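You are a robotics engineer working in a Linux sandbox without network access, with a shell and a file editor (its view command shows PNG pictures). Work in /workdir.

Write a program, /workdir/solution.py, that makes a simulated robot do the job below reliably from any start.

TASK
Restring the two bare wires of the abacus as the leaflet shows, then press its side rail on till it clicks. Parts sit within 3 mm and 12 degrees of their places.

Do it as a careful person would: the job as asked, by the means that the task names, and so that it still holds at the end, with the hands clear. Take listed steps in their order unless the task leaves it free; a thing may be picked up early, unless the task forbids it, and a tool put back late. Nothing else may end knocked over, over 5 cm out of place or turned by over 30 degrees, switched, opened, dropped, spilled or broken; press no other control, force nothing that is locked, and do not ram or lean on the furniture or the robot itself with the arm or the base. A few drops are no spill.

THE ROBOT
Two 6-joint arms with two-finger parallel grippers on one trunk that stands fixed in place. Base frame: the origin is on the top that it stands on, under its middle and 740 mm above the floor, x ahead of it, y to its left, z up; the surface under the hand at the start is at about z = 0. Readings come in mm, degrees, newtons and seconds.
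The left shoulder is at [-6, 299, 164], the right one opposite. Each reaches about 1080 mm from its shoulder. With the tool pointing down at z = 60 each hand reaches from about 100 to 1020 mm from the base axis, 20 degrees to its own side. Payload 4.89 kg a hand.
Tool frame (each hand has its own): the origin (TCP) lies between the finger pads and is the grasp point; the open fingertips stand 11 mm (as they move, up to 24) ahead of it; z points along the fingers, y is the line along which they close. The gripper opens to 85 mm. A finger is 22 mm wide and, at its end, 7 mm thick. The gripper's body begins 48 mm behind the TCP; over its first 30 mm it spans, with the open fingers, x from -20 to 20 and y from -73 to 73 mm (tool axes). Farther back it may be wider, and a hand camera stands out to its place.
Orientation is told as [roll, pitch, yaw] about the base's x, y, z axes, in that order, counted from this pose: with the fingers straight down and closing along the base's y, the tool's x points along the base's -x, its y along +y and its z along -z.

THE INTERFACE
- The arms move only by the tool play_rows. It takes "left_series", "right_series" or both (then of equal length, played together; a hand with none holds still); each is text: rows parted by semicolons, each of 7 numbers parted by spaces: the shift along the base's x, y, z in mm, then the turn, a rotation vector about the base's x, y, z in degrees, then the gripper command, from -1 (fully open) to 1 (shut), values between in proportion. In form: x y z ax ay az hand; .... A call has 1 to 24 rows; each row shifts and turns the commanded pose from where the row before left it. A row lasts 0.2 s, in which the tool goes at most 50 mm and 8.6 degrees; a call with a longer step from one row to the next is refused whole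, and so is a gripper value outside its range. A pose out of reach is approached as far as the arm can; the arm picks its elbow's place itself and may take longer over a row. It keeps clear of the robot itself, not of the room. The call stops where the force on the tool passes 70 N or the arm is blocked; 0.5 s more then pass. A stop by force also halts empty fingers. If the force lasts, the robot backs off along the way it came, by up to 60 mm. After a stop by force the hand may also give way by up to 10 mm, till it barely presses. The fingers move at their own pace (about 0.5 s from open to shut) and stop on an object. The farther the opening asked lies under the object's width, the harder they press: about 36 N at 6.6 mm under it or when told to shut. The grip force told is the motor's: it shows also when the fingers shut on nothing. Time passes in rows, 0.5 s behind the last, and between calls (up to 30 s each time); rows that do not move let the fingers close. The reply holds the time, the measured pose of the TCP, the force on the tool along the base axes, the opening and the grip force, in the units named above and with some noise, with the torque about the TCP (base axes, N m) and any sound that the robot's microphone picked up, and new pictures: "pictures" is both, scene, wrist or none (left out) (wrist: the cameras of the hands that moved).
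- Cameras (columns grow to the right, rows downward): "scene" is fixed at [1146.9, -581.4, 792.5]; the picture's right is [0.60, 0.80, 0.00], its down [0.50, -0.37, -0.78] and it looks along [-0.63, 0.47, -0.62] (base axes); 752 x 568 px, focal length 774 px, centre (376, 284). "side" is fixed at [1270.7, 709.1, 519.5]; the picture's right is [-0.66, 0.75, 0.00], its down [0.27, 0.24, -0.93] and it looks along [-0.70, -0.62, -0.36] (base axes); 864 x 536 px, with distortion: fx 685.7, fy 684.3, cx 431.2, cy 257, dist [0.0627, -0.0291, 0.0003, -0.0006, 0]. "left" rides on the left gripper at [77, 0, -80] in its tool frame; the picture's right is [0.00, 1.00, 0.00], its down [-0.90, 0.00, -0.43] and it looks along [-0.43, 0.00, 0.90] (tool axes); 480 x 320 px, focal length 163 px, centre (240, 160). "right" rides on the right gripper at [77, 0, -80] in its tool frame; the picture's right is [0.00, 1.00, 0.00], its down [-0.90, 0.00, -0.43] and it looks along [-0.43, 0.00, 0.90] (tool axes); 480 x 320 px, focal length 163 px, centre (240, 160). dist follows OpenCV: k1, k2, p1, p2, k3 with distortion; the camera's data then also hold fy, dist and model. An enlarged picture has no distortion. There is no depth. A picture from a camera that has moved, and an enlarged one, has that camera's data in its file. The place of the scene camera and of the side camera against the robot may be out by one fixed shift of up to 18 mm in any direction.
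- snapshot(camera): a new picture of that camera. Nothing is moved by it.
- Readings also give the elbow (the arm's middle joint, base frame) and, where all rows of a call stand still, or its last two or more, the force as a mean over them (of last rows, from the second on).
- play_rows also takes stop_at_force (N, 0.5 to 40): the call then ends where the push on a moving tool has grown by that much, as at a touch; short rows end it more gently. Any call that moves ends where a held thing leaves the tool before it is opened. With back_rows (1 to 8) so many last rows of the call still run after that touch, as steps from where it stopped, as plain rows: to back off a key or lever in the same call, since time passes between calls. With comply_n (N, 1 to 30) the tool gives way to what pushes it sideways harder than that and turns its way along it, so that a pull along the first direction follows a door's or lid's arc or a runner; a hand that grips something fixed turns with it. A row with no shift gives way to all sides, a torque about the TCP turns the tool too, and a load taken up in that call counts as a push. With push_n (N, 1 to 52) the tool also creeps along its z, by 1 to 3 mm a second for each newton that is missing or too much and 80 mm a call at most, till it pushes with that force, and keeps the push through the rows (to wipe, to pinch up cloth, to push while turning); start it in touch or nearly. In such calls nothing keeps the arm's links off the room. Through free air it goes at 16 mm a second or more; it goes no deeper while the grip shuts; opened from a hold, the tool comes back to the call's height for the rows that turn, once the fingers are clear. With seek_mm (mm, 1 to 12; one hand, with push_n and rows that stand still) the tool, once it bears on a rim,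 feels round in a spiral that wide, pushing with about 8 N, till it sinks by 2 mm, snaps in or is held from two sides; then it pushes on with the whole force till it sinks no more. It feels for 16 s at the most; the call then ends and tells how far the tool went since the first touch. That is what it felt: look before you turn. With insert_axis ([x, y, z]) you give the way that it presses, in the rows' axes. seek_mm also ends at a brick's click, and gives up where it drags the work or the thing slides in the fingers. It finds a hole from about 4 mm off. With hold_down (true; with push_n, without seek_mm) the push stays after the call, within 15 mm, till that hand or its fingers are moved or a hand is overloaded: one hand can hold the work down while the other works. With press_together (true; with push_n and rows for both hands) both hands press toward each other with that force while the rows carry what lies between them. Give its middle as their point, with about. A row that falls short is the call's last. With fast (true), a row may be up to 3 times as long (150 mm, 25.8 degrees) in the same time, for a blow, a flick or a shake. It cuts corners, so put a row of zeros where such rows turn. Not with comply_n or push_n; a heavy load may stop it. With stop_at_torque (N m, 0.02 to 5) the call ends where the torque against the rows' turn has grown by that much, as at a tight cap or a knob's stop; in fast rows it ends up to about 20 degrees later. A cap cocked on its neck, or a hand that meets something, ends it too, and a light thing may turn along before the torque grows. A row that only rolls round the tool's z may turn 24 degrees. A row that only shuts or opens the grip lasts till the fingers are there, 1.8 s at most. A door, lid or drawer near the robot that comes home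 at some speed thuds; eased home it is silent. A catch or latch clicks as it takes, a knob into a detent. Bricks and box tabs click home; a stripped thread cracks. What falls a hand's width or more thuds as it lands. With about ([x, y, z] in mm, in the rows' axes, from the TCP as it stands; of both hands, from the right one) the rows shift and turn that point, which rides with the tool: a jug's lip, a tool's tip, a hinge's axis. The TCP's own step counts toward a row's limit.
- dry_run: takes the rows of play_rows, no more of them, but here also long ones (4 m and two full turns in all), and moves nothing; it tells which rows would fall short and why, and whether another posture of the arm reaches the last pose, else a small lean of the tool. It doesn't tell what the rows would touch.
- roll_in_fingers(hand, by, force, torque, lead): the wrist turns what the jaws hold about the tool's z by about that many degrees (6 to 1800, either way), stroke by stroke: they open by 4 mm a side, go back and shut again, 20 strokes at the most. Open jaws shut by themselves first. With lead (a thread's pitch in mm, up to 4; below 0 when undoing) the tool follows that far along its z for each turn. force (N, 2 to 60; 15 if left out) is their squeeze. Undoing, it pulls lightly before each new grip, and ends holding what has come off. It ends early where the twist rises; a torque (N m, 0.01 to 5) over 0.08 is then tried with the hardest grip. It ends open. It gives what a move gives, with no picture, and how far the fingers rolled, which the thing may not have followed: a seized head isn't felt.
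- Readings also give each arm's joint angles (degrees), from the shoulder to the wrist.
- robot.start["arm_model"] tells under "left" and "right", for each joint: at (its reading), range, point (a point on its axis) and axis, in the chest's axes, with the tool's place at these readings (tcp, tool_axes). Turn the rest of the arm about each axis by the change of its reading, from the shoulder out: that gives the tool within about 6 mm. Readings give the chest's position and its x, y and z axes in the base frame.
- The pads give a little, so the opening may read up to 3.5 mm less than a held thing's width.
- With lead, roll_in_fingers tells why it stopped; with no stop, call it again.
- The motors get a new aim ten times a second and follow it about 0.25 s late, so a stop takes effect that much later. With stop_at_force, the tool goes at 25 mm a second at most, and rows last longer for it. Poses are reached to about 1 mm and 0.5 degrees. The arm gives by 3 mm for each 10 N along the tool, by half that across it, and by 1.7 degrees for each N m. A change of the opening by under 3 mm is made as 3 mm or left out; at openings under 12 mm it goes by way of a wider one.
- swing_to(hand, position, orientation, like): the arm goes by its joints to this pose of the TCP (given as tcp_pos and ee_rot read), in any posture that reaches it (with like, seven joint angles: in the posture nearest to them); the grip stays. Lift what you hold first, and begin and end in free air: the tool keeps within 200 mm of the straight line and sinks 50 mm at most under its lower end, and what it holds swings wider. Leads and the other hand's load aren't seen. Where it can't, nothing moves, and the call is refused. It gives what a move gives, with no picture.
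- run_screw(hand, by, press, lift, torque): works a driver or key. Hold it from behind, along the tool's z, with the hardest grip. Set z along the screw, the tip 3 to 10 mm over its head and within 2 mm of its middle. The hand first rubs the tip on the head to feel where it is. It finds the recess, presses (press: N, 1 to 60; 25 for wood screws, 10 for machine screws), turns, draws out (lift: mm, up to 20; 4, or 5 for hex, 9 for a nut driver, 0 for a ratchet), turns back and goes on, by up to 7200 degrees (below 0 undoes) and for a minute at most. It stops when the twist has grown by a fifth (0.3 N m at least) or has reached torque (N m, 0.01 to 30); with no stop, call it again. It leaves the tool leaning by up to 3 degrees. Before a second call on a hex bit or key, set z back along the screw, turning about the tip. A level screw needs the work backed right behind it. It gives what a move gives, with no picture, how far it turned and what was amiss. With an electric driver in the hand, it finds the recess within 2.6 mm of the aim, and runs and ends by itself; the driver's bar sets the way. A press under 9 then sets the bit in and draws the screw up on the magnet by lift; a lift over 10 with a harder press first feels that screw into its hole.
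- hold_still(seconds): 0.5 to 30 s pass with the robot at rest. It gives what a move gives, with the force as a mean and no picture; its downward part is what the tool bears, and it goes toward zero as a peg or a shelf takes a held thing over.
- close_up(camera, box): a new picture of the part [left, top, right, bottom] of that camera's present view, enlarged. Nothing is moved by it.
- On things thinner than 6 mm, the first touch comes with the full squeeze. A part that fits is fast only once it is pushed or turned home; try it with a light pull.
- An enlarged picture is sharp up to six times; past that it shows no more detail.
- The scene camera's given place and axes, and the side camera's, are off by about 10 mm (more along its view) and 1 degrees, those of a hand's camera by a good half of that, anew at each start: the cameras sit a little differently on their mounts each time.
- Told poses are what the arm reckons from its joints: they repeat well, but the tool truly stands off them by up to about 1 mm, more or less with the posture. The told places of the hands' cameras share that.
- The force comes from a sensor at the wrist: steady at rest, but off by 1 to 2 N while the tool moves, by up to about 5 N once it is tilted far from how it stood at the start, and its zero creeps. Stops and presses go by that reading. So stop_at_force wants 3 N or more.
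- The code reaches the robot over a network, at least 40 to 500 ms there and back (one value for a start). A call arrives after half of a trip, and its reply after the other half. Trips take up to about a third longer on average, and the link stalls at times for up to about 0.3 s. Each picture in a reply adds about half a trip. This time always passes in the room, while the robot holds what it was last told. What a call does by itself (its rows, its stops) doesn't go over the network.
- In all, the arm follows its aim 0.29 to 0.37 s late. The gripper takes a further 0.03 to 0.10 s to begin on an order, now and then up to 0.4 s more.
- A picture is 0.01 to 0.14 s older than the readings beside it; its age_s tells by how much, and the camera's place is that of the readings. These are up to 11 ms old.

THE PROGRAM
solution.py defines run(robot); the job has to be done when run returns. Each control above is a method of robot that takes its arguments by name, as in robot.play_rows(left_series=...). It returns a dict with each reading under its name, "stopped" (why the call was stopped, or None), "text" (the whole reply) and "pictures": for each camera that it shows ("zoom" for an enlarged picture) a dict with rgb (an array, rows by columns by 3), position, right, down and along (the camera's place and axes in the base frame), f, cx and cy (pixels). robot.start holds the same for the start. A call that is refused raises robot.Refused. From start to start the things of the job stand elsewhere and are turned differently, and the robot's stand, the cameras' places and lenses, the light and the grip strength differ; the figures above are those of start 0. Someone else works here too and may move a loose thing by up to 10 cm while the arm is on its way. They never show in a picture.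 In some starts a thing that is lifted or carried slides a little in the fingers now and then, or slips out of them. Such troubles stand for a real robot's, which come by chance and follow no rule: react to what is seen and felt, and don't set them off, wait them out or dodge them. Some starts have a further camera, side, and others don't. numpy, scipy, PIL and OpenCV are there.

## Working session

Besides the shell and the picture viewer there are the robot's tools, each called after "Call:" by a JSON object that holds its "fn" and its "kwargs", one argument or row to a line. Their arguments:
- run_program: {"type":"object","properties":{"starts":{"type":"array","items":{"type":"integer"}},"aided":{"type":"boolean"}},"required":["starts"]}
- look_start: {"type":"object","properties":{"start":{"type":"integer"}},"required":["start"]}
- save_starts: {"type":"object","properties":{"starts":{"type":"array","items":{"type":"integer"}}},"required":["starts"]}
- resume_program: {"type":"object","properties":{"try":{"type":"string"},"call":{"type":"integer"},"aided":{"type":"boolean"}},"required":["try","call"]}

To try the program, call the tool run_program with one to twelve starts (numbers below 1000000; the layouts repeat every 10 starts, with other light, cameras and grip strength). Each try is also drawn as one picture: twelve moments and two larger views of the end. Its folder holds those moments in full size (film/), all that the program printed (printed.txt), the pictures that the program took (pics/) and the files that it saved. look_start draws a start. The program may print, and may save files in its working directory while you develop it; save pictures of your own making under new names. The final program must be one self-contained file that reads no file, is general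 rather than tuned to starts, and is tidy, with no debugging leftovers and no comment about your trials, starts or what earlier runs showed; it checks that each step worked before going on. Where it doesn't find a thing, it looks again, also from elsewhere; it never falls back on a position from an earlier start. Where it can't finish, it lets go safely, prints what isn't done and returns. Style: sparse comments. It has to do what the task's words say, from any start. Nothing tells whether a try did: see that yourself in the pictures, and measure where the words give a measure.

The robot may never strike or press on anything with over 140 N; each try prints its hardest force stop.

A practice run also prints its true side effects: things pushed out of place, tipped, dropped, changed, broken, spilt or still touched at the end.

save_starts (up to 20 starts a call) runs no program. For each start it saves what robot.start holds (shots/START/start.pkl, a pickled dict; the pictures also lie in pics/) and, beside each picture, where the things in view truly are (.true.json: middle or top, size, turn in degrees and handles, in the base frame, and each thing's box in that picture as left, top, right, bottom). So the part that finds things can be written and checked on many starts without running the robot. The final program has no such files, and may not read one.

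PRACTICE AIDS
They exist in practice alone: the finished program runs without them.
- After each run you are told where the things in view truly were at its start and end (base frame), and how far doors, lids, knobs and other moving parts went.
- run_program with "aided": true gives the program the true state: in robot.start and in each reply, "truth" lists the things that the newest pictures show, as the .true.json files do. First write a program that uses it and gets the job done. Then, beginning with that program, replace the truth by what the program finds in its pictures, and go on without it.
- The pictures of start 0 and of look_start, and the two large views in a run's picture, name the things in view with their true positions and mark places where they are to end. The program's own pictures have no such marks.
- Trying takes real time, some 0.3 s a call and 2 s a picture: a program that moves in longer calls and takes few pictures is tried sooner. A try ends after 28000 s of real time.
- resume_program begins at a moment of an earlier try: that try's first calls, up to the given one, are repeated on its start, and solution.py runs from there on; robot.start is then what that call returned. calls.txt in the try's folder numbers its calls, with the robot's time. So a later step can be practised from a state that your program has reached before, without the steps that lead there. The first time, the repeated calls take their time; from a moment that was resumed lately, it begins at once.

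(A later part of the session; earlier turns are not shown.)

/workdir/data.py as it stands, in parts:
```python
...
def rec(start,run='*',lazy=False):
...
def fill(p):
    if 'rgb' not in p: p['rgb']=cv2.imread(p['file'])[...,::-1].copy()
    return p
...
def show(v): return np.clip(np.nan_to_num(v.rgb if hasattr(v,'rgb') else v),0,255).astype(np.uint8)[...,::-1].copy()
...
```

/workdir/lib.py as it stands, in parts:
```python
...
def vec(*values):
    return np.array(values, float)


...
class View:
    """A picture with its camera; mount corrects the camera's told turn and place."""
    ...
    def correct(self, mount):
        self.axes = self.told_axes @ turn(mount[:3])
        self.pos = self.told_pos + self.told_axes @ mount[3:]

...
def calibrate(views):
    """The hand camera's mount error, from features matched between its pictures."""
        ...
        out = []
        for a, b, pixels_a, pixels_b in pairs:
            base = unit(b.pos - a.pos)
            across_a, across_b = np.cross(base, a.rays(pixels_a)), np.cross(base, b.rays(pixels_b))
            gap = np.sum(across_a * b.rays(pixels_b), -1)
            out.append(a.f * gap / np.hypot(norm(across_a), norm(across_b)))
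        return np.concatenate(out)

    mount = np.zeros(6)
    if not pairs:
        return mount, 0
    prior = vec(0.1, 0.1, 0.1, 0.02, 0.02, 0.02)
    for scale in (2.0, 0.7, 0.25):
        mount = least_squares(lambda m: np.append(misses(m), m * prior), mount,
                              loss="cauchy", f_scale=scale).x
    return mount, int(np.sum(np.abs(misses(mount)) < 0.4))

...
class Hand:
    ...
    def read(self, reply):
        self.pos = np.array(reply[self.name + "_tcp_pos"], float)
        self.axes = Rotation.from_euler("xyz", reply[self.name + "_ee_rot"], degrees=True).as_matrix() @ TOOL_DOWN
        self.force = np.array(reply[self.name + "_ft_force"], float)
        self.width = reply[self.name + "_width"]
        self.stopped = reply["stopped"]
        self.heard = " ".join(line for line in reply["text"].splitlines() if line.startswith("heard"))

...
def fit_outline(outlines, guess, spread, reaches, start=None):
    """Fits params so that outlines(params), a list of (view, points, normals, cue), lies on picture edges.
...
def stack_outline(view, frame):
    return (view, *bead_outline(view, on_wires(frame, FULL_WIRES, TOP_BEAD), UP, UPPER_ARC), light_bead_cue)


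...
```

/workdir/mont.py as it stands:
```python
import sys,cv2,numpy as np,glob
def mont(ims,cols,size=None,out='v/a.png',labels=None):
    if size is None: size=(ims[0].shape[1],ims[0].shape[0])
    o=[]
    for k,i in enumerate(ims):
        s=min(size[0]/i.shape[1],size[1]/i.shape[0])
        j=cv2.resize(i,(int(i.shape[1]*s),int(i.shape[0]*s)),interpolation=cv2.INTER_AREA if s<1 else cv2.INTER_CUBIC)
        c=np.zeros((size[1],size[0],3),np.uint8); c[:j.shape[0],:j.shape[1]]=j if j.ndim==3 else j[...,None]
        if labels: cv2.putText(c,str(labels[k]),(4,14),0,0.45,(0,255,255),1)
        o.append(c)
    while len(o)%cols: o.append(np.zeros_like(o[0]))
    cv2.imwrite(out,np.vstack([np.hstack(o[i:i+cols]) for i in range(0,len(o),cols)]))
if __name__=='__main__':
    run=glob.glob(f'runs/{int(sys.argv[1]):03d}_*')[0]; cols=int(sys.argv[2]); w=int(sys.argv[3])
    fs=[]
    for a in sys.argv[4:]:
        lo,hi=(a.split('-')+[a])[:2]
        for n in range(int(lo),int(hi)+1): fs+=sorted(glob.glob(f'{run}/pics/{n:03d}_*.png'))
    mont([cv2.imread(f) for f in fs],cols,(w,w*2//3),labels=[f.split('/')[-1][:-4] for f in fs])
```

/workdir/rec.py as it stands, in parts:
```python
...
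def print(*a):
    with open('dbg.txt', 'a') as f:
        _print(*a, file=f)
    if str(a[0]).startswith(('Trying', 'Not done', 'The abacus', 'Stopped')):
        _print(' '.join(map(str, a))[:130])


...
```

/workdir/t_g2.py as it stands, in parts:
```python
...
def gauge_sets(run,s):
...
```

```bash
cd /workdir && cat src/36_solids.py src/37_rail.py src/40_map.py; cat t_g2.py; cat rec.py; cat ed.py
```

```text
STAND_TOP, MAT_TOP = 16.0, 10.0
MAT_HALF = (140.0, 100.0)
BLOCKS, BLOCK_HALF = ((-71, 65), (71, 65)), (5.0, 25.0)
RAIL_HALF = vec(128, 11, 7.5)


class Box:
    """An obstacle, swollen by radius, from which the gripper should keep the margin."""

    def __init__(self, centre, axes, half, margin, radius=0.0):
        self.centre, self.axes, self.half = np.asarray(centre, float), axes, np.asarray(half, float)
        self.margin, self.radius = margin, radius

    def corners(self):
        return self.centre + grid([-1, 1], [-1, 1], [-1, 1]) * self.half @ self.axes.T

    def distance(self, points, stretch=1.0):
        """From the surface, below zero inside; heights count stretch times."""
        beyond = (np.abs((points - self.centre) @ self.axes) - self.half) * [1, 1, stretch]
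        return norm(np.maximum(beyond, 0)) + np.minimum(beyond.max(-1), 0) - self.radius

    def cost(self, points):
        # Heights are known better than places, so they need only a third of the margin.
        gap = self.distance(points, 1 if self.radius else 3).min()
        return math.inf if gap < self.margin - 6.5 else 25 * max(0, 1 - gap / self.margin) ** 2


def standing_box(pose, x, y, half_x, half_y, top, margin):
    """A box that reaches from under the table top up to top."""
    return Box(place(pose, (x, y, top / 2 - 10)), spin(pose[3]), (half_x, half_y, top / 2 + 10), margin)


def frame_box(frame):
    return standing_box(frame, 0, 0, 129, 13, 184, 10)


def leaflet_box(pose):
    """The card, which leans back."""
    axes = spin(pose[3]) @ turn([0, -29, 0])
    return Box(place(pose, (-3, 0, 0)) + 153 * axes[:, 2], axes, (2, 212, 154), 18)


def finger_tip(opening):
    """How far the fingertips stand ahead of the TCP."""
    return 57 * math.sqrt(1 - (opening / 114 - 0.098) ** 2) - 32.66


def gripper_points(opening, tip):
    """Points that fill the gripper and its camera, in the tool's axes."""
    side = opening / 2
    parts = [((-11, side, tip - 20), (11, side + 7.5, tip), 4.5),
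             ((-11, side, tip - 38), (11, side + 13, tip - 20), 9),
             ((-19.5, side, tip - 60), (19.5, side + 31, tip - 38), 13),
             ((-20, 0, -92), (20, 68, tip - 60), 15),
             ((-40, 0, -165), (40, 35, -78), 22),
             ((38, 0, -112), (97, 18, -68), 18),
             ((-60, 0, -135), (-38, 16, -95), 22)]
    points = np.concatenate([grid(*[np.linspace(a, b, 1 + math.ceil((b - a) / step)) for a, b in zip(low, high)])
                             for low, high, step in parts])
    return np.concatenate([points, points * [1, -1, 1]])


def arm_balls(hand, pos, axes):
    """Centres and radii of balls that cover the arm's links in this pose, or None where it is out of reach."""
    posture = hand.posture(pos, axes)
    if posture is None:
        return None
    (base, shoulder, _, elbow, wrist_a, wrist_b, _), joint_axes = posture
    aside = joint_axes[1] * ((shoulder - elbow) @ joint_axes[1])
    wrist_c = pos - 242 * axes[:, 2]
    neck = shoulder + 0.8 * (elbow + aside - shoulder)
    links = [(base, shoulder + 0.15 * aside, 64), (shoulder, neck, 45), (neck, elbow + aside, 64), (elbow + aside, elbow, 62),
             (elbow, wrist_a, 45), (wrist_a, wrist_b, 48), (wrist_b, wrist_c, 48), (wrist_c, pos - 130 * axes[:, 2], 44)]
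    return np.concatenate([np.linspace([*a, radius], [*b, radius], 2 + int(norm(b - a) / 25)) for a, b, radius in links])
PLATE_HALF, PLATE_AT = vec(11, 10.1), 117.0
HOLES = ((121.0, 4.4), (93.0, 2.5))
RAIL_SEAT = 182.0


def brass_cue(inner, outer):
    step = inner - outer
    return (1.7 * step[..., 1] - 0.7 * step[..., 2]) / 15


def hole_cue(inner, outer):
    return np.log((outer[..., 0] + 6) / (inner[..., 0] + 6)) / 0.25


def face_outline(view, centre, axes, spots, outward):
    """Edge points, given in the rail's axes, and their outward normals as the view sees them."""
    points, outward = centre + spots @ axes.T, outward @ axes[:, :2].T
    normals = unit(np.cross(points - view.pos, np.cross(outward, axes[:, 2])))
    return view, points, normals * np.sign(np.sum(normals * outward, -1, keepdims=True))


def plate_outline(view, centre, axes, end):
    """The edges of the brass plate at one end (-1 or 1) of the rail's upper face."""
    outward = np.repeat([(1, 0), (-1, 0), (0, 1), (0, -1)], 9, 0)
    along = np.tile(np.linspace(-0.8, 0.8, 9), 4)[:, None] * outward[:, ::-1]
    spots = (outward + along) * PLATE_HALF @ np.eye(2, 3) + [end * PLATE_AT, 0, RAIL_HALF[2]]
    return *face_outline(view, centre, axes, spots, outward), brass_cue


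def hole_outline(view, centre, axes, end):
    """The rims of the two outermost holes at one end of the rail's lower face."""
    angles = np.radians(np.arange(0, 360, 20))
    ring = np.column_stack([np.cos(angles), np.sin(angles)])
    spots = np.concatenate([radius * ring @ np.eye(2, 3) + [end * at, 0, -RAIL_HALF[2]] for at, radius in HOLES])
    return *face_outline(view, centre, axes, spots, np.tile(ring, (len(HOLES), 1))), hole_cue


def marks_in(views, centre, axes):
    """Of views (view, end), those that face the plates or the holes, as (outline, view, end)."""
    fronts = [unit(view.pos - centre - end * PLATE_AT * axes[:, 0]) @ axes[:, 2] for view, end in views]
    return [(plate_outline if front > 0 else hole_outline, *shown) for front, shown in zip(fronts, views) if abs(front) > 0.17]


def search_marks(marks, centre, axes, shifts):
    """The shift, out of those given, with which the marks show best, and how well."""
    score = np.zeros(len(shifts))
    for outline, view, end in marks:
        _, points, normals, cue = outline(view, centre, axes, end)
        score += outline_strength(view, points + shifts[:, None], normals, cue, 3.5)
    return shifts[score.argmax()], score.max()


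def fit_rail(marks, centre, axes, spread, pivot=None):
    """Refines the rail's pose, turning it about the pivot; also gives the share of its marks that shows."""
    pivot = centre if pivot is None else pivot

    def pose(p):
        turned = turn(axes @ p[3:])
        return pivot + turned @ (centre - pivot) + axes @ p[:3], turned @ axes

    if not marks:
        return centre, axes, 0.0
    p, shares = fit_outline(lambda p: [outline(view, *pose(p), end) for outline, view, end in marks],
                            np.zeros(6), spread, (10, 6, 4, 2, 2))
    return *pose(p), shares.mean()


def rolled_axes(length, roll):
    across = unit(np.cross(UP, length))
    return np.column_stack([length, across, np.cross(length, across)]) @ turn([roll, 0, 0])


def rail_faces(axes, toward):
    """The rail's axes, rolled by quarter turns till z points most nearly toward, and its half sizes along them."""
    roll = max(range(0, 360, 90), key=lambda roll: axes @ turn([roll, 0, 0])[:, 2] @ toward)
    return axes @ turn([roll, 0, 0]), RAIL_HALF[[0, 2, 1]] if roll % 180 else RAIL_HALF


def rail_width(axes):
    """How wide the rail is from above."""
    return 2 * np.abs(unit(np.cross(UP, axes[:, 0])) @ axes) @ RAIL_HALF


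def locate_rail(views, centre, length):
    """The pose of the rail, on whichever face it lies, from views (view, end) of each end from two sides."""
    steps = np.arange(-15, 16, 1.5)
    shifts = grid(steps, steps, np.arange(-14, 33, 2))
    best = centre, rolled_axes(length, 0), 0.0
    for roll in sorted(range(-150, 181, 30), key=lambda roll: (roll % 90 > 0, roll % 180 > 0, abs(roll))):
        axes, ends = rolled_axes(length, roll), []
        for end in (-1, 1):
            marks = marks_in([shown for shown in views if shown[1] == end], centre, axes)
            ends.append(centre + end * PLATE_AT * length + search_marks(marks, centre, axes, shifts)[0])
        pose = np.mean(ends, 0), rolled_axes(unit(ends[1] - ends[0]), roll)
        for _ in range(2):
            marks = marks_in(views, *pose)
            *pose, share = fit_rail(marks, *pose, (3, 3, 3, 10, 3, 3))
        best = max(best, (*pose, share * len(marks) / len(views)), key=lambda fit: fit[2])
        if best[2] > 0.8:
            break
    return best


def locate_held_rail(view, centre, axes, pivot):
    """The held rail's pose, from a view of its end 1; it may have slid, or turned about the pivot."""
    marks = [(plate_outline, view, 1)]
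    shifts = grid(np.arange(-18, 18.1, 0.7), [-0.7, 0, 0.7], [0]) @ axes.T
    guesses = []
    for pitch in range(-16, 17, 4):
        turned = turn(pitch * axes[:, 1])
        moved = pivot + turned @ (centre - pivot)
        shift, score = search_marks(marks, moved, turned @ axes, shifts)
        guesses.append((score - abs(pitch) / 100, moved + shift, turned @ axes))
    _, centre, axes = max(guesses, key=lambda guess: guess[0])
    return fit_rail(marks, centre, axes, (3, 1, 2, 0.3, 0.7, 0.03), pivot)
CELL = 2.0
MAP_X, MAP_Y = np.arange(120, 800, CELL), np.arange(-800, 800, CELL)
MAP_POINTS = grid(MAP_X, MAP_Y, [0]).reshape(len(MAP_X), len(MAP_Y), 3)


def ramp(values, low, high):
    return np.clip((values - low) / (high - low), 0, 1).astype(np.float32)


def tones_of(view):
    """Warmth, redness and brightness, counted from those of the blue table top."""
    tones = np.dstack([warmth(view.rgb), redness(view.rgb), brightness(view.rgb)])
    seen = view.colours(grid(np.arange(250, 700, 10), np.arange(-600, 600, 10), [0]), tones)
    seen = seen[np.isfinite(seen[:, 0])]
    return tones - np.median(seen[seen[:, 0] < np.percentile(seen[:, 0], 8) + 0.15], 0)


def level_map(views, z, screens=()):
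    """The tones of the level z as seen from above, leaving out what each view sees behind the screens."""
    total = np.zeros(MAP_POINTS.shape[:2] + (4,), np.float32)
    for view in views:
        tones = np.dstack([tones_of(view), np.ones_like(view.rgb[..., 0])])
        for screen in screens:
            hull = cv2.convexHull(np.clip(view.project(screen.corners()), -9999, 9999).astype(np.int32))
            cv2.fillConvexPoly(tones, hull, (0, 0, 0, 0))
        near = np.abs(MAP_Y - view.pos[1]) < 500
        points = MAP_POINTS[:, near] + z * UP
        total[:, near] += np.nan_to_num(view.colours(points, tones)) * unit(view.pos - points)[..., 2:] ** 16
    return np.moveaxis(total[..., :3] / (total[..., 3:] + 1e-9), -1, 0)


def mean_over(image, yaw, *patches):
    """For each place of a thing with this yaw, the map's mean over patches (x, y, half x, half y) in its axes."""
    patches = np.array(patches, float)
    reach = math.ceil(np.max(norm(np.abs(patches[:, :2]) + patches[:, 2:])) / CELL)
    steps = CELL * np.arange(-reach, reach + 1)
    local = grid(steps, steps) @ spin(yaw)[:2, :2]
    kernel = sum(ramp(np.min(patch[2:] - np.abs(local - patch[:2]), 1), -1, 1) for patch in patches)
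    return cv2.filter2D(image, -1, kernel.reshape(len(steps), -1) / kernel.sum(), borderType=cv2.BORDER_CONSTANT)


def best_pose(score, yaws):
    """The pose at which the map score(yaw) is highest, and that score."""
    def peak(yaw):
        scores = score(yaw)
        return scores.max(), yaw, *MAP_POINTS.reshape(-1, 3)[scores.argmax(), :2]

    coarse = max(map(peak, yaws))[1]
    value, yaw, x, y = max(map(peak, coarse + (yaws[1] - yaws[0]) * np.linspace(-0.6, 0.6, 7)))
    return vec(x, y, 0, yaw), value


def find_table(views):
    """A mask of the map's cells that lie on the table."""
    warm, red, _ = level_map(views, 0)
    blue = np.uint8((warm < 0.2) & (red < 0.13) & (np.abs(warm) + np.abs(red) > 0))
    for operation, size in ((cv2.MORPH_OPEN, (5, 5)), (cv2.MORPH_CLOSE, (15, 1)), (cv2.MORPH_OPEN, (91, 3))):
        blue = cv2.morphologyEx(blue, operation, np.ones(size), borderValue=0)
    labels, _ = ndimage.label(blue)
    sizes = np.bincount(labels.ravel())[1:]
    cells = np.argwhere(np.isin(labels, 1 + np.flatnonzero(sizes > 0.1 * sizes.max())))[:, ::-1]
    return cv2.fillConvexPoly(np.zeros_like(blue), cv2.convexHull(cells.astype(np.int32)), 1) > 0


def find_frame(views, table, yaws):
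    """Looks for the five full stacks over the dark stand."""
    warm, _, bright = level_map(views, TOP_BEAD + 2)
    yellow = ramp(warm, 0.3, 0.6) * ramp(bright, -0.6, -0.2)
    dark = ramp(-level_map(views, STAND_TOP)[2], 0.2, 0.8) * table

    def score(yaw):
        full = mean_over(yellow, yaw, *[(WIRE_PITCH * wire, 0, 9, 9) for wire in FULL_WIRES])
        bare = mean_over(yellow, yaw, (WIRE_PITCH / 2, 0, 22, 9))
        return (full - bare / 2) * mean_over(dark, yaw, (0, 36, 125, 10), (0, -36, 125, 10))

    return best_pose(score, yaws)


def find_leaflet(views, table):
    """Looks for the blank margin along the leaflet's lower edge; the pose's x axis points out of its face."""
    warm, _, bright = level_map(views, 5)
    paper = ramp(warm, 0.08, 0.28) * ramp(bright, -1.0, -0.5) * table

    def score(yaw):
        beside = mean_over(paper, yaw, (-6, 222, 6, 8), (-6, -222, 6, 8))
        inside = mean_over(paper, yaw, (-6, 0, 6, 210), (-30, 0, 10, 210))
        return inside - mean_over(paper, yaw, (8, 0, 8, 210)) - beside / 8

    return best_pose(score, np.arange(-60, 61, 3))


def find_mats(views, table, screens):
    """The poses of the green mat and of the grey one, which carries two blocks."""
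    warm, red, bright = level_map(views, MAT_TOP, screens) * table
    green = ramp(warm - 2 * red, 0.05, 0.3) * ramp(red, 0.2, 0.1)
    grey = ramp(red, 0.03, 0.15)
    yellow = ramp(warm, 0.3, 0.6) * ramp(bright, -0.4, -0.1)
    long, short = MAT_HALF
    inner = [(side * (long - 8), 0, 8, short) for side in (-1, 1)] + [(0, side * (short - 8), long, 8) for side in (-1, 1)]
    outer = [(side * (long + 8), 0, 8, short) for side in (-1, 1)] + [(0, side * (short + 8), long, 8) for side in (-1, 1)]

    def felt(image, yaw):
        return mean_over(image, yaw, *inner) - mean_over(image, yaw, *outer)

    def with_blocks(yaw):
        return felt(grey, yaw) + mean_over(yellow, yaw, *[(*block, *BLOCK_HALF) for block in BLOCKS]) / 8

    return [best_pose(lambda yaw: felt(green, yaw), np.arange(-90, 90, 5)), best_pose(with_blocks, np.arange(-180, 180, 5))]


def find_rail(views, table, screens):
    warm = level_map(views, 20, screens)[0]
    brown = np.where(ndimage.binary_erosion(table, iterations=7), ramp(warm, 0.4, 0.85), np.float32(0.2))
    length = RAIL_HALF[0]

    def score(yaw):
        beside = np.maximum(*(mean_over(brown, yaw, (0, side, length, 4)) for side in (-20, 20)))
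        beyond = mean_over(brown, yaw, (length + 8, 0, 6, 9), (-length - 8, 0, 6, 9))
        return mean_over(brown, yaw, (0, 0, length, 10)) - beside - beyond / 10

    return best_pose(score, np.arange(-90, 90, 3))


def bead_map(tones, colour, free):
    """How much each cell looks like the middle of a bead of this colour."""
    warm, red, bright = tones
    image = ramp(warm + 0.7 * bright, 0, 0.8) if colour == "light" else 2.5 * ramp(red - bright, 0, 2.5)
    image = np.where(free, image, np.float32(0.3))
    around = np.sort([mean_over(image, yaw, (17, 0, 2, 6)) for yaw in range(0, 360, 45)], 0)
    patch = (7, 0, 4, 4) if colour == "light" else (9.5, 0, 2, 4)
    inside = np.sort([mean_over(image, yaw, patch) for yaw in range(0, 360, 45)], 0)
    return (inside[:6].mean(0) - around[2:7].mean(0)) * free


def find_beads(views, free, off_mats, ledges, screens):
    """Likely loose beads in the free cells or on the stand's ledges, as (score, colour, centre), the likeliest first."""
    levels = BEAD_HALF + vec(0, MAT_TOP, STAND_TOP)
    low, middle, high = (level_map(views, z, screens) for z in levels)
    found = []
    for colour in BEAD_CUES:
        scores = np.array([bead_map(low, colour, free) * (off_mats > -5), bead_map(middle, colour, free) * (off_mats < 8),
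                           bead_map(high, colour, ledges) * (colour == "light")])
        best = scores.max(0)
        for i, j in np.argwhere((best == ndimage.maximum_filter(best, 13)) & (best > 0.25)):
            found.append((best[i, j], colour, MAP_POINTS[i, j] + UP * levels[scores[:, i, j].argmax()]))
    found.sort(key=lambda bead: -bead[0])
    return [bead for k, bead in enumerate(found) if all(norm(bead[2] - other[2]) > 16 for other in found[:k])]
from data import *
from lib import *
import sys
def gauge_sets(run,s):
    L=rec(s,run,True); out=[]
    f=f'v/mount_{run}_{s}.pkl'
    if not os.path.exists(f):
        Z=[e for e in L if e[3]=='survey' and e[0]=='close_up'][:20 if int(run)>20 else 16]
        pickle.dump({h:calibrate([View(fill(e[2]['pictures']['zoom'])) for e in Z if e[1]['camera']==h])[0] for h in ('left','right')},open(f,'wb'))
    M=pickle.load(open(f,'rb'))
    for n,e in enumerate(L):
        if e[0]=='note':
            Z=[x for x in L[:n] if x[3]=='gauge' and x[0]=='close_up'][-5:]
            out.append((e[1]['hand'],M[e[1]['hand']],e[1]['mount'],e[1]['frame'],[View(fill(x[2]['pictures']['zoom'])) for x in Z]))
    return out
if __name__=='__main__':
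    h,m0,m1,fr,V=gauge_sets('022',94)[1]; print(h,m0,m1,fr); rows=[]
    for m,f in ((m0,vec(505.03,-119.6,0,89.96)),(m1,fr)):
        ims=[]
        for v in V: v.correct(m); ims.append(dots(show(v),v.project(stack_outline(v,f)[1])))
        rows+= [np.hstack(ims[:3]),np.hstack(ims[3:]+[0*ims[0]])]
    cv2.imwrite('v/a.png',np.vstack(rows))
import pickle as _pickle


class Recorder:
    def __init__(s, robot):
        s._r = robot; s.start = robot.start; s.Refused = robot.Refused
        s.log = [('start', {}, s._strip(robot.start), None)]; s.tag = None

    def _strip(s, r):
        r = dict(r)
        r['pictures'] = {k: {a: b for a, b in p.items() if a != 'rgb'} for k, p in (r.get('pictures') or {}).items()}
        return r

    def __getattr__(s, name):
        def call(**kw):
            r = getattr(s._r, name)(**kw)
            s.log.append((name, kw, s._strip(r), s.tag))
            return r
        return call

    def save(s):
        _pickle.dump(s.log, open('rec.pkl', 'wb'))


_run = run
_print = print


def print(*a):
    with open('dbg.txt', 'a') as f:
        _print(*a, file=f)
    if str(a[0]).startswith(('Trying', 'Not done', 'The abacus', 'Stopped')):
        _print(' '.join(map(str, a))[:130])


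def run(robot):
    rec = Recorder(robot)
    try:
        _run(rec)
    finally:
        rec.save()
def sub(f,a,b):
    import glob
    f=glob.glob(f'src/{f}*')[0]
    s=open(f).read(); assert s.count(a)==1,(f,a,s.count(a)); open(f,'w').write(s.replace(a,b))
```

```bash
cd /workdir && cat src/50_plan.py; cat data.py
```

```text
HOVER = 230.0
PARKING = {"left": vec(330, 240, 580), "right": vec(340, -440, 580)}
BEAD_OPENING, RAIL_PLAY = 33.0, 9.0
TIP = finger_tip(23)


def at_height(pos, z):
    return vec(pos[0], pos[1], z)


class Bead:
    """A loose bead; its axis is UP itself where it lies flat."""

    def __init__(self, colour, centre, doubt):
        self.colour, self.centre, self.axis, self.doubt = colour, centre, UP, doubt

    def box(self):
        return Box(self.centre, np.eye(3), (0, 0, 0), 4, BEAD_RADIUS)


class Scene:
    """What stands on the table, as a survey shows it."""

    def __init__(self, views, frame, yaws):
        """frame is the frame's pose if that is known; else it is looked for at these yaws."""
        table = find_table(views)
        self.frame, self.frame_score = find_frame(views, table, yaws) if frame is None else (frame, 1.0)
        leaflet, _ = find_leaflet(views, table)
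        screens = [frame_box(self.frame), leaflet_box(leaflet)]
        (green, _), (grey, _) = find_mats(views, table, screens)
        self.rail, self.rail_score = find_rail(views, table, screens)
        self.rail_box = standing_box(self.rail, 0, 0, 131, 12, 33, 5)
        ends = MAP_Y[table.any(0)][[0, -1]] + [-200, 200]
        prop = standing_box(leaflet, -140, 0, 10, 212, 240, 18)
        self.tall = screens + [prop] + [standing_box(np.zeros(4), 450, y, 400, 200, 300, 50) for y in ends]
        self.table = standing_box(np.zeros(4), 0, 0, 2000, 2000, 0, 3.5)
        stand = standing_box(self.frame, 0, 0, 135, 51, STAND_TOP, 3.5)
        blocks = [standing_box(grey, *block, *BLOCK_HALF, 18, 5) for block in BLOCKS]
        mats = [standing_box(mat, 0, 0, *MAT_HALF, MAT_TOP, 3.5) for mat in (green, grey)]
        self.low = [stand] + blocks + mats
        self.room = CELL * ndimage.distance_transform_edt(table)
        free = (self.room > 8) & (MAP_POINTS[..., 0] > 220)
        for box in [stand, self.rail_box, standing_box(leaflet, -120, 0, 115, 212, 5, 0)] + blocks:
            free &= box.distance(MAP_POINTS) > 2
        off_mats = np.minimum(*(mat.distance(MAP_POINTS) for mat in mats))
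        ledges = (stand.distance(MAP_POINTS) < 2) & (screens[0].distance(MAP_POINTS) > 2)
        self.beads = [Bead(colour, centre, 80 * max(0, 0.7 - score))
                      for score, colour, centre in find_beads(views, free, off_mats, ledges, screens)]

    def bead_level(self, centre):
        """The height of the middle of a flat bead that was seen at about this place."""
        tops = [STAND_TOP] if self.low[0].distance(at_height(centre, 0)) < 2 else [0, MAT_TOP]
        return min(BEAD_HALF + np.array(tops), key=lambda level: abs(level - centre[2]))

    def obstacles(self, but=None):
        beads = [bead.box() for bead in self.beads if bead is not but and bead.doubt < 16]
        return [box for box in self.tall + self.low + [self.rail_box] if box is not but] + beads


def threading_axes(frame, axis):
    """The tool's axes that stand a held bead upright, with the fingers closing along the frame."""
    axes = tool_axes(facing(frame))
    return upright(axes @ axis) @ axes


def lookout(point, yaw):
    """The tool's pose from which its camera sees the point well."""
    axes = tool_axes(yaw)
    return point + 215 * UP - 35 * axes[:, 0], axes


class Planner:
    """Chooses among tool poses by how clear of the scene they keep the gripper and the arm."""

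    def __init__(self, scene, hands):
        self.scene = scene
        self.parked = {hand: np.vstack([arm_balls(other, PARKING[other.name], tool_axes(0)), (*PARKING[other.name] + 60 * UP, 90)])
                       for hand, other in zip(hands, hands[::-1])}
        self.known = {}

    def arm_cost(self, hand, pos, axes):
        key = hand, *np.round(pos / 15), *np.round(axes.ravel(), 2)
            balls, other = arm_balls(hand, pos, axes), self.parked[hand]
            self.known[key] = math.inf
            if balls is not None:
                gaps = [(box.distance(balls[:, :3]) - balls[:, 3]).min() for box in self.scene.tall]
                apart = (norm(balls[:, None, :3] - other[:, :3]) - balls[:, 3:] - other[:, 3]).min()
                if apart > 20 and gaps[0] > 5 and min(gaps) > -35:
                    crowding = np.maximum(0, [15 - min(gaps), -min(gaps), 60 - apart]) @ [0.15, 0.6, 0.1]
                    self.known[key] = crowding + norm(pos - hand.base) / 300

    def best(self, options, hands, gripper):
        """Of options (cost, thing, pos, axes, later poses), the cheapest as (hand, thing, pos, axes), or None.

        hands maps each hand that may be used to its extra cost.
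        """
        least, choice, obstacles = math.inf, None, {}
        for cost, thing, pos, axes, later in sorted(options, key=lambda option: option[0]):
            if cost + 1 >= least:
                break
            if thing not in obstacles:
                obstacles[thing] = [self.scene.table] + self.scene.obstacles(thing)
            points = gripper @ axes.T + pos
            cost += sum(box.cost(points) for box in obstacles[thing] if box.distance(pos) < 130)
            for hand, extra in hands.items():
                if cost + extra + 1 < least:
                    poses = [(pos, axes), (at_height(pos, HOVER), axes), *later]
                    total = cost + extra + max(self.arm_cost(hand, *pose) for pose in poses)
                    if total < least:
                        least, choice = total, (hand, thing, pos, axes)
        return choice

    def bead_grasp(self, beads, hands, present=None):
        """The best way to take one of the beads by its rim; the present tool axes are preferred."""
        options, wire = [], on_wires(self.scene.frame, [0.5], HOVER - 25)[0]
        for bead in beads:
            for yaw, pitch in grid(np.arange(0, 360, 10) + heading(bead.axis), np.arange(-28, 29, 7)):
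                axes = tool_axes(wrap(yaw), pitch)
                axis = bead.axis @ axes
                if abs(axis[1]) > 0.2:
                    continue
                slant = math.degrees(math.acos(min(abs(axis[2]), 1)))
                cost = bead.doubt + abs(wrap(yaw)) / 100 + 0.12 * abs(pitch) + 10 * abs(axis[1]) + 0.3 * max(0, slant - 40)
                cost += 1.5 * (present is not None and not np.allclose(axes, present, atol=0.03))
                threading = threading_axes(self.scene.frame, axis)
                later = [(wire, threading), (at_height((wire + bead.centre) / 2, HOVER), threading)] * (bead.axis is UP)
                for ahead, depth in itertools.product((0, -3, 3, -6, 6), (4.7, 3.7, 2.7)):
                    pos = bead.centre - axes @ vec(ahead, 0, TIP - depth)
                    options.append((cost + ahead ** 2 / 12 + 2.5 * (4.7 - depth), bead, pos, axes, later))
        return self.best(options, hands, gripper_points(BEAD_OPENING, TIP))

    def rail_grasp(self, centre, axes, hands, present=None):
        """The best way to take the rail from above, so that the camera sees the nearer end."""
        options, seat = [], place(self.scene.frame, (0, 0, HOVER))
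        gripper = gripper_points(rail_width(axes) + RAIL_PLAY, TIP)
        axes, half = rail_faces(axes, UP)
        roll = math.degrees(math.asin(axes[2, 1]))
        thing = self.scene.tall[0] if centre[2] > RAIL_SEAT - 10 else self.scene.rail_box
        for end, offset, depth, slack in itertools.product((-1, 1), (25, 40, 55, 70), (12, 10, 8, 6.5), (0, 0.3, 1)):
            tool = axes @ turn([-slack * roll, 0, 0]) * [end, -end, -1]
            pos = centre + tool @ vec(offset, 0, depth - half[2] - TIP)
            yaw = split_axes(tool)[0]
            cost = offset / 25 + 0.8 * (12 - depth) + min(abs(slack * roll), 8) + abs(yaw) / 100
            cost += 1.5 * (present is not None and not np.allclose(tool, present, atol=0.6))
            later = [(at_height(pos, HOVER + 20), tool), (seat, tool_axes(math.copysign(90, yaw)))]
            options.append((cost, thing, pos, tool, later + [lookout(centre, yaw)] * (present is None)))
        return self.best(options, hands, gripper)

    def vantage(self, hand, pos, axes, way):
        """A place for the tool up to 110 mm along the way from pos, as far as the arm goes with ease."""
        aside = min(range(-44, 111, 22), key=lambda aside: self.arm_cost(hand, pos + aside * way, axes) - aside / 40)
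        return pos + aside * way

    def handover(self, giver, taker, load):
        """Poses of both tools, leaning toward each other, that pass the rail on a quarter turn nearer to plates up."""
        options, toward = [], unit(taker.base - giver.base)
        for x, y, yaw, face in grid((450, 550), range(-250, 251, 125), range(-165, 166, 15), (-1, 1)):
            axes, centre = spin(yaw) @ turn([45 * face, 0, 0]) @ TOOL_DOWN, vec(x, y, HOVER + 30)
            if face * load.plates[1] > -0.5 and axes[:, 2] @ toward > 0.45:
                taking = axes @ np.array([(-1, 0, 0), (0, 0, -face), (0, -face, 0)])
                poses = (centre - axes @ load.centre, axes), (centre + taking @ vec(35, 0, 12 - TIP - load.half[1]), taking)
                cost = max(0, 200 - self.scene.tall[0].distance(at_height(centre, 0))) / 40 - 3 * axes[:, 2] @ toward
                options.append((cost + self.arm_cost(giver, *poses[0]) + self.arm_cost(taker, *poses[1]), poses))
        cost, poses = min(options, key=lambda option: option[0])
        return poses if cost < math.inf else None

    def free_spot(self, hand, centre, lean, half, shunned):
        """A pose that sets a held thing down on an empty part of the table, away from the shunned places.

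        The thing has these half sizes and lies at centre in the tool, whose axes are lean at yaw zero.
        """
        room = [box.distance(MAP_POINTS) for box in self.scene.obstacles()] + [norm(MAP_POINTS - spot) - 50 for spot in shunned]
        room = np.min(room + [self.scene.room - 40], 0)
        empty, options = np.float32((room > 12) & (MAP_POINTS[..., 0] > 380)), []
        for yaw in range(-150, 151, 30):
            axes, fits = spin(yaw) @ lean, mean_over(empty, yaw, (0, 0, half[0] + 12, half[1] + 12)) > 0.999
            for spot in MAP_POINTS[::8, ::8][fits[::8, ::8]]:
                options.append((norm(spot - hand.pos) / 100 + abs(yaw) / 100, None, spot + half[2] * UP - axes @ centre, axes, []))
        return self.best(options, {hand: 0}, gripper_points(BEAD_OPENING + 10, TIP - 10))
import pickle,glob,numpy as np,cv2,os
from mont import mont
np.set_printoptions(precision=2,suppress=True,linewidth=170)
def load(start,run='*'):
    f=sorted(glob.glob(f'runs/{run}_start{start}/log.pkl'))[-1]
    return pickle.load(open(f,'rb'))
def tag(e): return e[0] if isinstance(e[0],str) else e[0][0]
def bgr(e): return e[2]['rgb'][...,::-1].copy()
def rec(start,run='*',lazy=False):
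    f=sorted(glob.glob(f'runs/{run}_start{start}*/rec.pkl'))
    f=[x for x in f if x.split('/')[1].split('_')[1]==f'start{start}'][-1]
    L=pickle.load(open(f,'rb')); d=os.path.dirname(f)
    Z=iter(sorted(glob.glob(f'{d}/pics/*_zoom.png'),key=lambda x:int(os.path.basename(x).split('_')[0])))
    for n,e in enumerate(L):
        for k,p in e[2]['pictures'].items():
            p['file']=next(Z) if k=='zoom' else f'{d}/pics/000_{k}.png'
            if not lazy: fill(p)
    return L
def fill(p):
    if 'rgb' not in p: p['rgb']=cv2.imread(p['file'])[...,::-1].copy()
    return p
def pics(L,t,hand):
    return [fill(e[2]['pictures']['zoom']) for e in L if e[3]==t and e[0]=='close_up' and e[1]['camera']==hand]
def show(v): return np.clip(np.nan_to_num(v.rgb if hasattr(v,'rgb') else v),0,255).astype(np.uint8)[...,::-1].copy()
def dots(im,px,col=(0,0,255),k=1):
    for u in np.reshape(px,(-1,2)):
        if np.all(np.abs(u)<5000): cv2.circle(im,tuple(np.round(((u+.5)*k-.5)*16).astype(int).tolist()),10,col,-1,cv2.LINE_AA,4)
    return im
```

```bash
cd /workdir && cat > t_g3.py <<'E'
from t_g2 import *
import time
from multiprocessing import Pool
def one(a):
    run,s=a; out=[]
    for h,m0,m1,fr,V in gauge_sets(run,s):
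        out.append('%s %d %-5s sift %s d %s'%(run,s,h,m0,m1-m0))
    return '\n'.join(out)
if __name__=='__main__':
    with Pool(6) as p:
        for r in p.map(one,[('022',s) for s in range(90,100)]): print(r)
E
nproc; time python3 t_g3.py; grep -h gauge runs/022_start*/dbg.txt
```

```text
2
022 90 right sift [-0.2   0.49 -0.08  2.94 -1.58  5.81] d [-0.11 -0.15 -0.03 -0.02 -0.91  0.13]
022 90 left  sift [-0.09 -0.35  0.12 -0.11 -3.19  3.5 ] d [ 0.11 -0.05  0.04  0.07  1.42 -0.33]
022 91 right sift [ 0.18  0.69  0.04 -3.96  0.38  1.39] d [ 0.01 -0.12 -0.08  0.53 -0.07  0.35]
022 91 left  sift [ 0.07 -0.27 -0.03 -0.33  2.47 13.55] d [ 0.01 -0.02 -0.12 -0.03  0.23  0.25]
022 92 right sift [-0.38 -0.5   0.12 -1.05 -3.12  0.24] d [-0.05  0.01 -0.07 -0.05 -0.26  0.11]
022 92 left  sift [ 0.45 -0.37  0.65  6.49  0.51 -7.92] d [ 0.11  0.03 -0.08  0.54  1.6  -0.25]
022 93 right sift [-0.1  -0.37 -0.45  3.34 -3.2  -6.7 ] d [-0.18 -0.1  -0.07  1.01 -1.11  0.74]
022 93 left  sift [-0.06 -0.24 -0.07  0.95 -0.32 -5.24] d [ 0.09  0.09 -0.01 -0.34  1.22  0.12]
022 94 right sift [ 0.45 -0.06 -1.29 -0.28  4.31 -9.54] d [-0.06 -0.03  0.04  0.19  0.27  0.48]
022 94 left  sift [ -0.15   1.25   0.14 -14.48   4.2   -9.44] d [ 0.09  0.07 -0.02  4.57  0.29  3.91]
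022 95 right sift [ 0.04  0.13  0.49 -0.08 -2.38  9.86] d [ 0.21 -0.06 -0.13  0.69  0.27  0.12]
022 95 left  sift [ 0.01 -0.01  0.44  2.47 -5.1  -2.24] d [ 0.22 -0.05  0.02  0.68  1.39 -0.03]
022 96 right sift [ 0.22  0.66 -0.41  1.43  5.23 -5.22] d [-0.07 -0.02 -0.11  0.67  0.08  0.43]
022 96 left  sift [-0.51  0.5  -0.1   5.88 -5.1  13.66] d [ 0.03 -0.02 -0.03  0.49  0.41 -0.38]
022 97 right sift [-0.07  0.62  0.09 -3.03 -1.47  4.37] d [ 0.05  0.03 -0.16  0.42  0.05  0.25]
022 98 left  sift [ 0.04 -0.97  0.18 -1.36  2.22  2.14] d [-0.19  0.03 -0.02  0.   -0.13 -0.13]
022 99 right sift [-0.34  0.43  0.23 -0.59  0.62  0.79] d [-0.07 -0.09 -0.06  0.93 -0.61  0.3 ]
022 99 left  sift [-0.79  0.4  -0.52 -3.71 -1.82 -0.44] d [-0.06  0.02 -0.01  0.42  1.1  -0.42]
gauge right [-0.11 -0.15 -0.03 -0.02 -0.91  0.13] [504.77  80.04   0.    90.05] [1.   0.8  0.94 0.99 0.94]
gauge left [ 0.11 -0.05  0.04  0.07  1.42 -0.33] [ 5.0507e+02  7.9320e+01 -2.0000e-02  8.9890e+01] [0.96 0.76 0.88 0.58 0.96]
gauge right [ 0.01 -0.12 -0.08  0.53 -0.07  0.35] [5.0449e+02 7.9780e+01 1.0000e-02 9.0020e+01] [0.95 0.86 0.92 1.   1.  ]
gauge left [ 0.01 -0.02 -0.12 -0.03  0.23  0.25] [ 5.0593e+02  7.9670e+01 -3.0000e-02  9.0070e+01] [0.97 0.76 0.85 1.   1.  ]
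gauge right [-0.05  0.01 -0.07 -0.05 -0.26  0.11] [ 5.0479e+02 -1.1845e+02 -1.0000e-02  9.0190e+01] [1.   0.86 0.88 1.   1.  ]
gauge left [ 0.11  0.03 -0.08  0.54  1.6  -0.25] [ 5.0543e+02 -1.1880e+02 -3.0000e-02  9.0100e+01] [1.   0.74 0.92 0.99 0.95]
gauge right [-0.18 -0.1  -0.07  1.01 -1.11  0.74] [ 504.41 -119.8    -0.     90.15] [1.  0.9 0.9 1.  1. ]
gauge left [ 0.09  0.09 -0.01 -0.34  1.22  0.12] [ 5.0517e+02 -1.2023e+02 -2.0000e-02  9.0070e+01] [0.99 0.88 0.87 0.91 1.  ]
gauge right [-0.06 -0.03  0.04  0.19  0.27  0.48] [ 5.0476e+02 -1.1990e+02  3.0000e-02  8.9940e+01] [1.   0.98 0.91 1.   1.  ]
gauge left [ 0.09  0.07 -0.02  4.57  0.29  3.91] [ 5.0491e+02 -1.1842e+02 -1.0000e-02  8.9910e+01] [0.27 0.57 0.6  0.92 0.76]
gauge right [ 0.21 -0.06 -0.13  0.69  0.27  0.12] [505.42  79.69   0.    90.13] [0.94 0.83 0.94 1.   0.96]
gauge left [ 0.22 -0.05  0.02  0.68  1.39 -0.03] [5.0605e+02 7.8480e+01 1.0000e-02 9.0030e+01] [0.99 0.8  0.88 1.   0.97]
gauge right [-0.07 -0.02 -0.11  0.67  0.08  0.43] [ 5.0476e+02 -1.1976e+02  1.0000e-02  9.0200e+01] [1.   0.93 0.95 1.   1.  ]
gauge left [ 0.03 -0.02 -0.03  0.49  0.41 -0.38] [ 5.0432e+02 -1.2163e+02 -4.0000e-02  9.0020e+01] [1.   0.9  0.85 1.   1.  ]
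gauge right [ 0.05  0.03 -0.16  0.42  0.05  0.25] [ 5.0561e+02 -1.2004e+02  1.0000e-02  9.0220e+01] [0.99 0.92 0.85 1.   0.97]
gauge left [-0.19  0.03 -0.02  0.   -0.13 -0.13] [ 5.0449e+02  1.3068e+02 -3.0000e-02  8.9920e+01] [0.97 0.83 0.86 1.   1.  ]
gauge right [-0.07 -0.09 -0.06  0.93 -0.61  0.3 ] [ 5.0548e+02 -1.1996e+02  3.0000e-02  8.9990e+01] [0.97 0.93 0.87 0.94 1.  ]
gauge left [-0.06  0.02 -0.01  0.42  1.1  -0.42] [ 5.0582e+02 -1.1910e+02 -3.0000e-02  9.0040e+01] [0.96 0.86 0.93 0.88 0.94]
real	0m27.253s
user	0m51.370s
sys	0m0.982s
```

```bash
cd /workdir && cat > t_g4.py <<'E'
from t_g2 import *
import lib,time
h,m0,m1,fr,V=gauge_sets('022',94)[1]
def gfit(V,m,frame,spread=[0.3]*3+[2.5]*3+[5,5,.15,3],reaches=(14,8,4,2,2)):
    def outlines(p):
        for view in V: view.correct(p[:6])
        return [stack_outline(view,p[6:]) for view in V]
    return fit_outline(outlines,[*m,*frame],spread,reaches)
p=np.r_[m0,505,-119.6,0,89.96]
for k in range(4):
    p,sh=gfit(V,p[:6],p[6:]*[1,1,0,1]); print(p,sh)
p,sh=gfit(V,np.zeros(6),[505,-119.6,0,89.96],[1]*3+[8]*3+[5,5,.15,3],(30,20,14,8,4,2,2)); print('zero',p,sh)
good=p[:6]
L=rec(94,'022',True)
Z=[e for e in L if e[3]=='survey' and e[0]=='close_up'][:20]
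W=[View(fill(e[2]['pictures']['zoom'])) for e in Z if e[1]['camera']=='left']
src=open('lib.py').read()
import inspect
code=inspect.getsource(calibrate).replace('mount = np.zeros(6)','mount = np.zeros(6); globals()["MI"]=misses; globals()["PA"]=pairs')
exec(code)
m,n=calibrate(W); print(m,n,len(MI(m)))
for mm in (m,good,np.zeros(6)):
    r=np.abs(MI(mm)); print([(t,int((r<t).sum())) for t in (.2,.4,1,2,5)], np.log1p((r/.25)**2).sum(), np.log1p((r/2)**2).sum())
prior=vec(.1,.1,.1,.02,.02,.02)
mm=least_squares(lambda m:np.append(MI(m),m*prior),good,loss='cauchy',f_scale=.25).x; r=np.abs(MI(mm)); print(mm,(r<.4).sum(),np.log1p((r/.25)**2).sum())
k=0
r0,r1=np.abs(MI(m)),np.abs(MI(good))
for a,b,pa,pb in PA:
    n=len(pa); print(W.index(a),W.index(b),n,(r0[k:k+n]<.4).sum(),(r1[k:k+n]<.4).sum(),end=' | '); k+=n
cv2.imwrite('v/a.png',np.vstack([np.hstack([show(v) for v in W[i:i+2]]+[show(v) for v in W[i+2:i+4]]) if i<8 else np.hstack([show(v) for v in W[8:]]+[0*show(W[0])]*2) for i in (0,4,8)]))
E
python3 t_g4.py
```

```text
[  -0.06    1.31    0.12   -9.9     4.51   -5.52  504.93 -118.41   -0.01   89.91] [0.27 0.59 0.6  0.92 0.75]
[   0.03    1.1     0.05   -8.94    4.89   -5.4   505.08 -118.25   -0.02   90.01] [0.38 0.68 0.66 0.94 0.77]
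[   0.08    0.65   -0.09   -7.33    5.06   -5.56  505.12 -118.21   -0.02   90.07] [0.71 0.69 0.73 0.95 0.92]
[   0.05    0.29   -0.17   -6.07    4.9    -5.64  505.1  -118.27   -0.03   90.08] [0.92 0.67 0.79 0.96 0.97]
zero [  -0.03   -0.14   -0.07   -4.6     4.6    -5.55  505.07 -118.38   -0.04   89.89] [1.   0.73 0.79 1.   0.97]
[ -0.15   1.25   0.14 -14.48   4.2   -9.44] 718 2627
[(0.2, 348), (0.4, 718), (1, 1089), (2, 1245), (5, 1404)] 15659.61123856065 8437.955593021954
[(0.2, 528), (0.4, 838), (1, 1084), (2, 1177), (5, 1387)] 15632.536535441643 8597.625367612434
[(0.2, 387), (0.4, 666), (1, 918), (2, 1055), (5, 1382)] 16323.328244405979 8739.11879288905
[-0.31 -0.19 -0.25 -4.5   2.87 -5.38] 919 15380.561391709909
0 2 77 25 35 | 0 3 51 10 12 | 0 4 33 0 0 | 0 5 23 0 0 | 0 6 19 2 5 | 0 7 28 0 0 | 0 8 64 8 17 | 0 9 42 0 0 | 1 2 47 3 3 | 1 3 162 118 129 | 1 4 50 0 0 | 1 5 51 26 27 | 1 6 32 1 0 | 1 7 30 0 0 | 1 8 49 6 9 | 1 9 209 144 167 | 2 4 33 7 8 | 2 5 21 0 1 | 2 6 58 20 21 | 2 7 21 0 0 | 2 8 119 34 64 | 2 9 22 1 2 | 3 4 32 1 2 | 3 5 52 3 24 | 3 6 26 2 3 | 3 7 25 0 4 | 3 8 64 10 26 | 3 9 151 111 116 | 4 6 191 51 37 | 4 7 210 52 9 | 4 8 44 1 4 | 4 9 82 0 0 | 5 6 82 18 18 | 5 7 78 8 13 | 5 8 27 2 3 | 5 9 86 0 18 | 6 8 68 23 28 | 6 9 56 4 5 | 7 8 43 7 12 | 7 9 69 20 16 | 
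```

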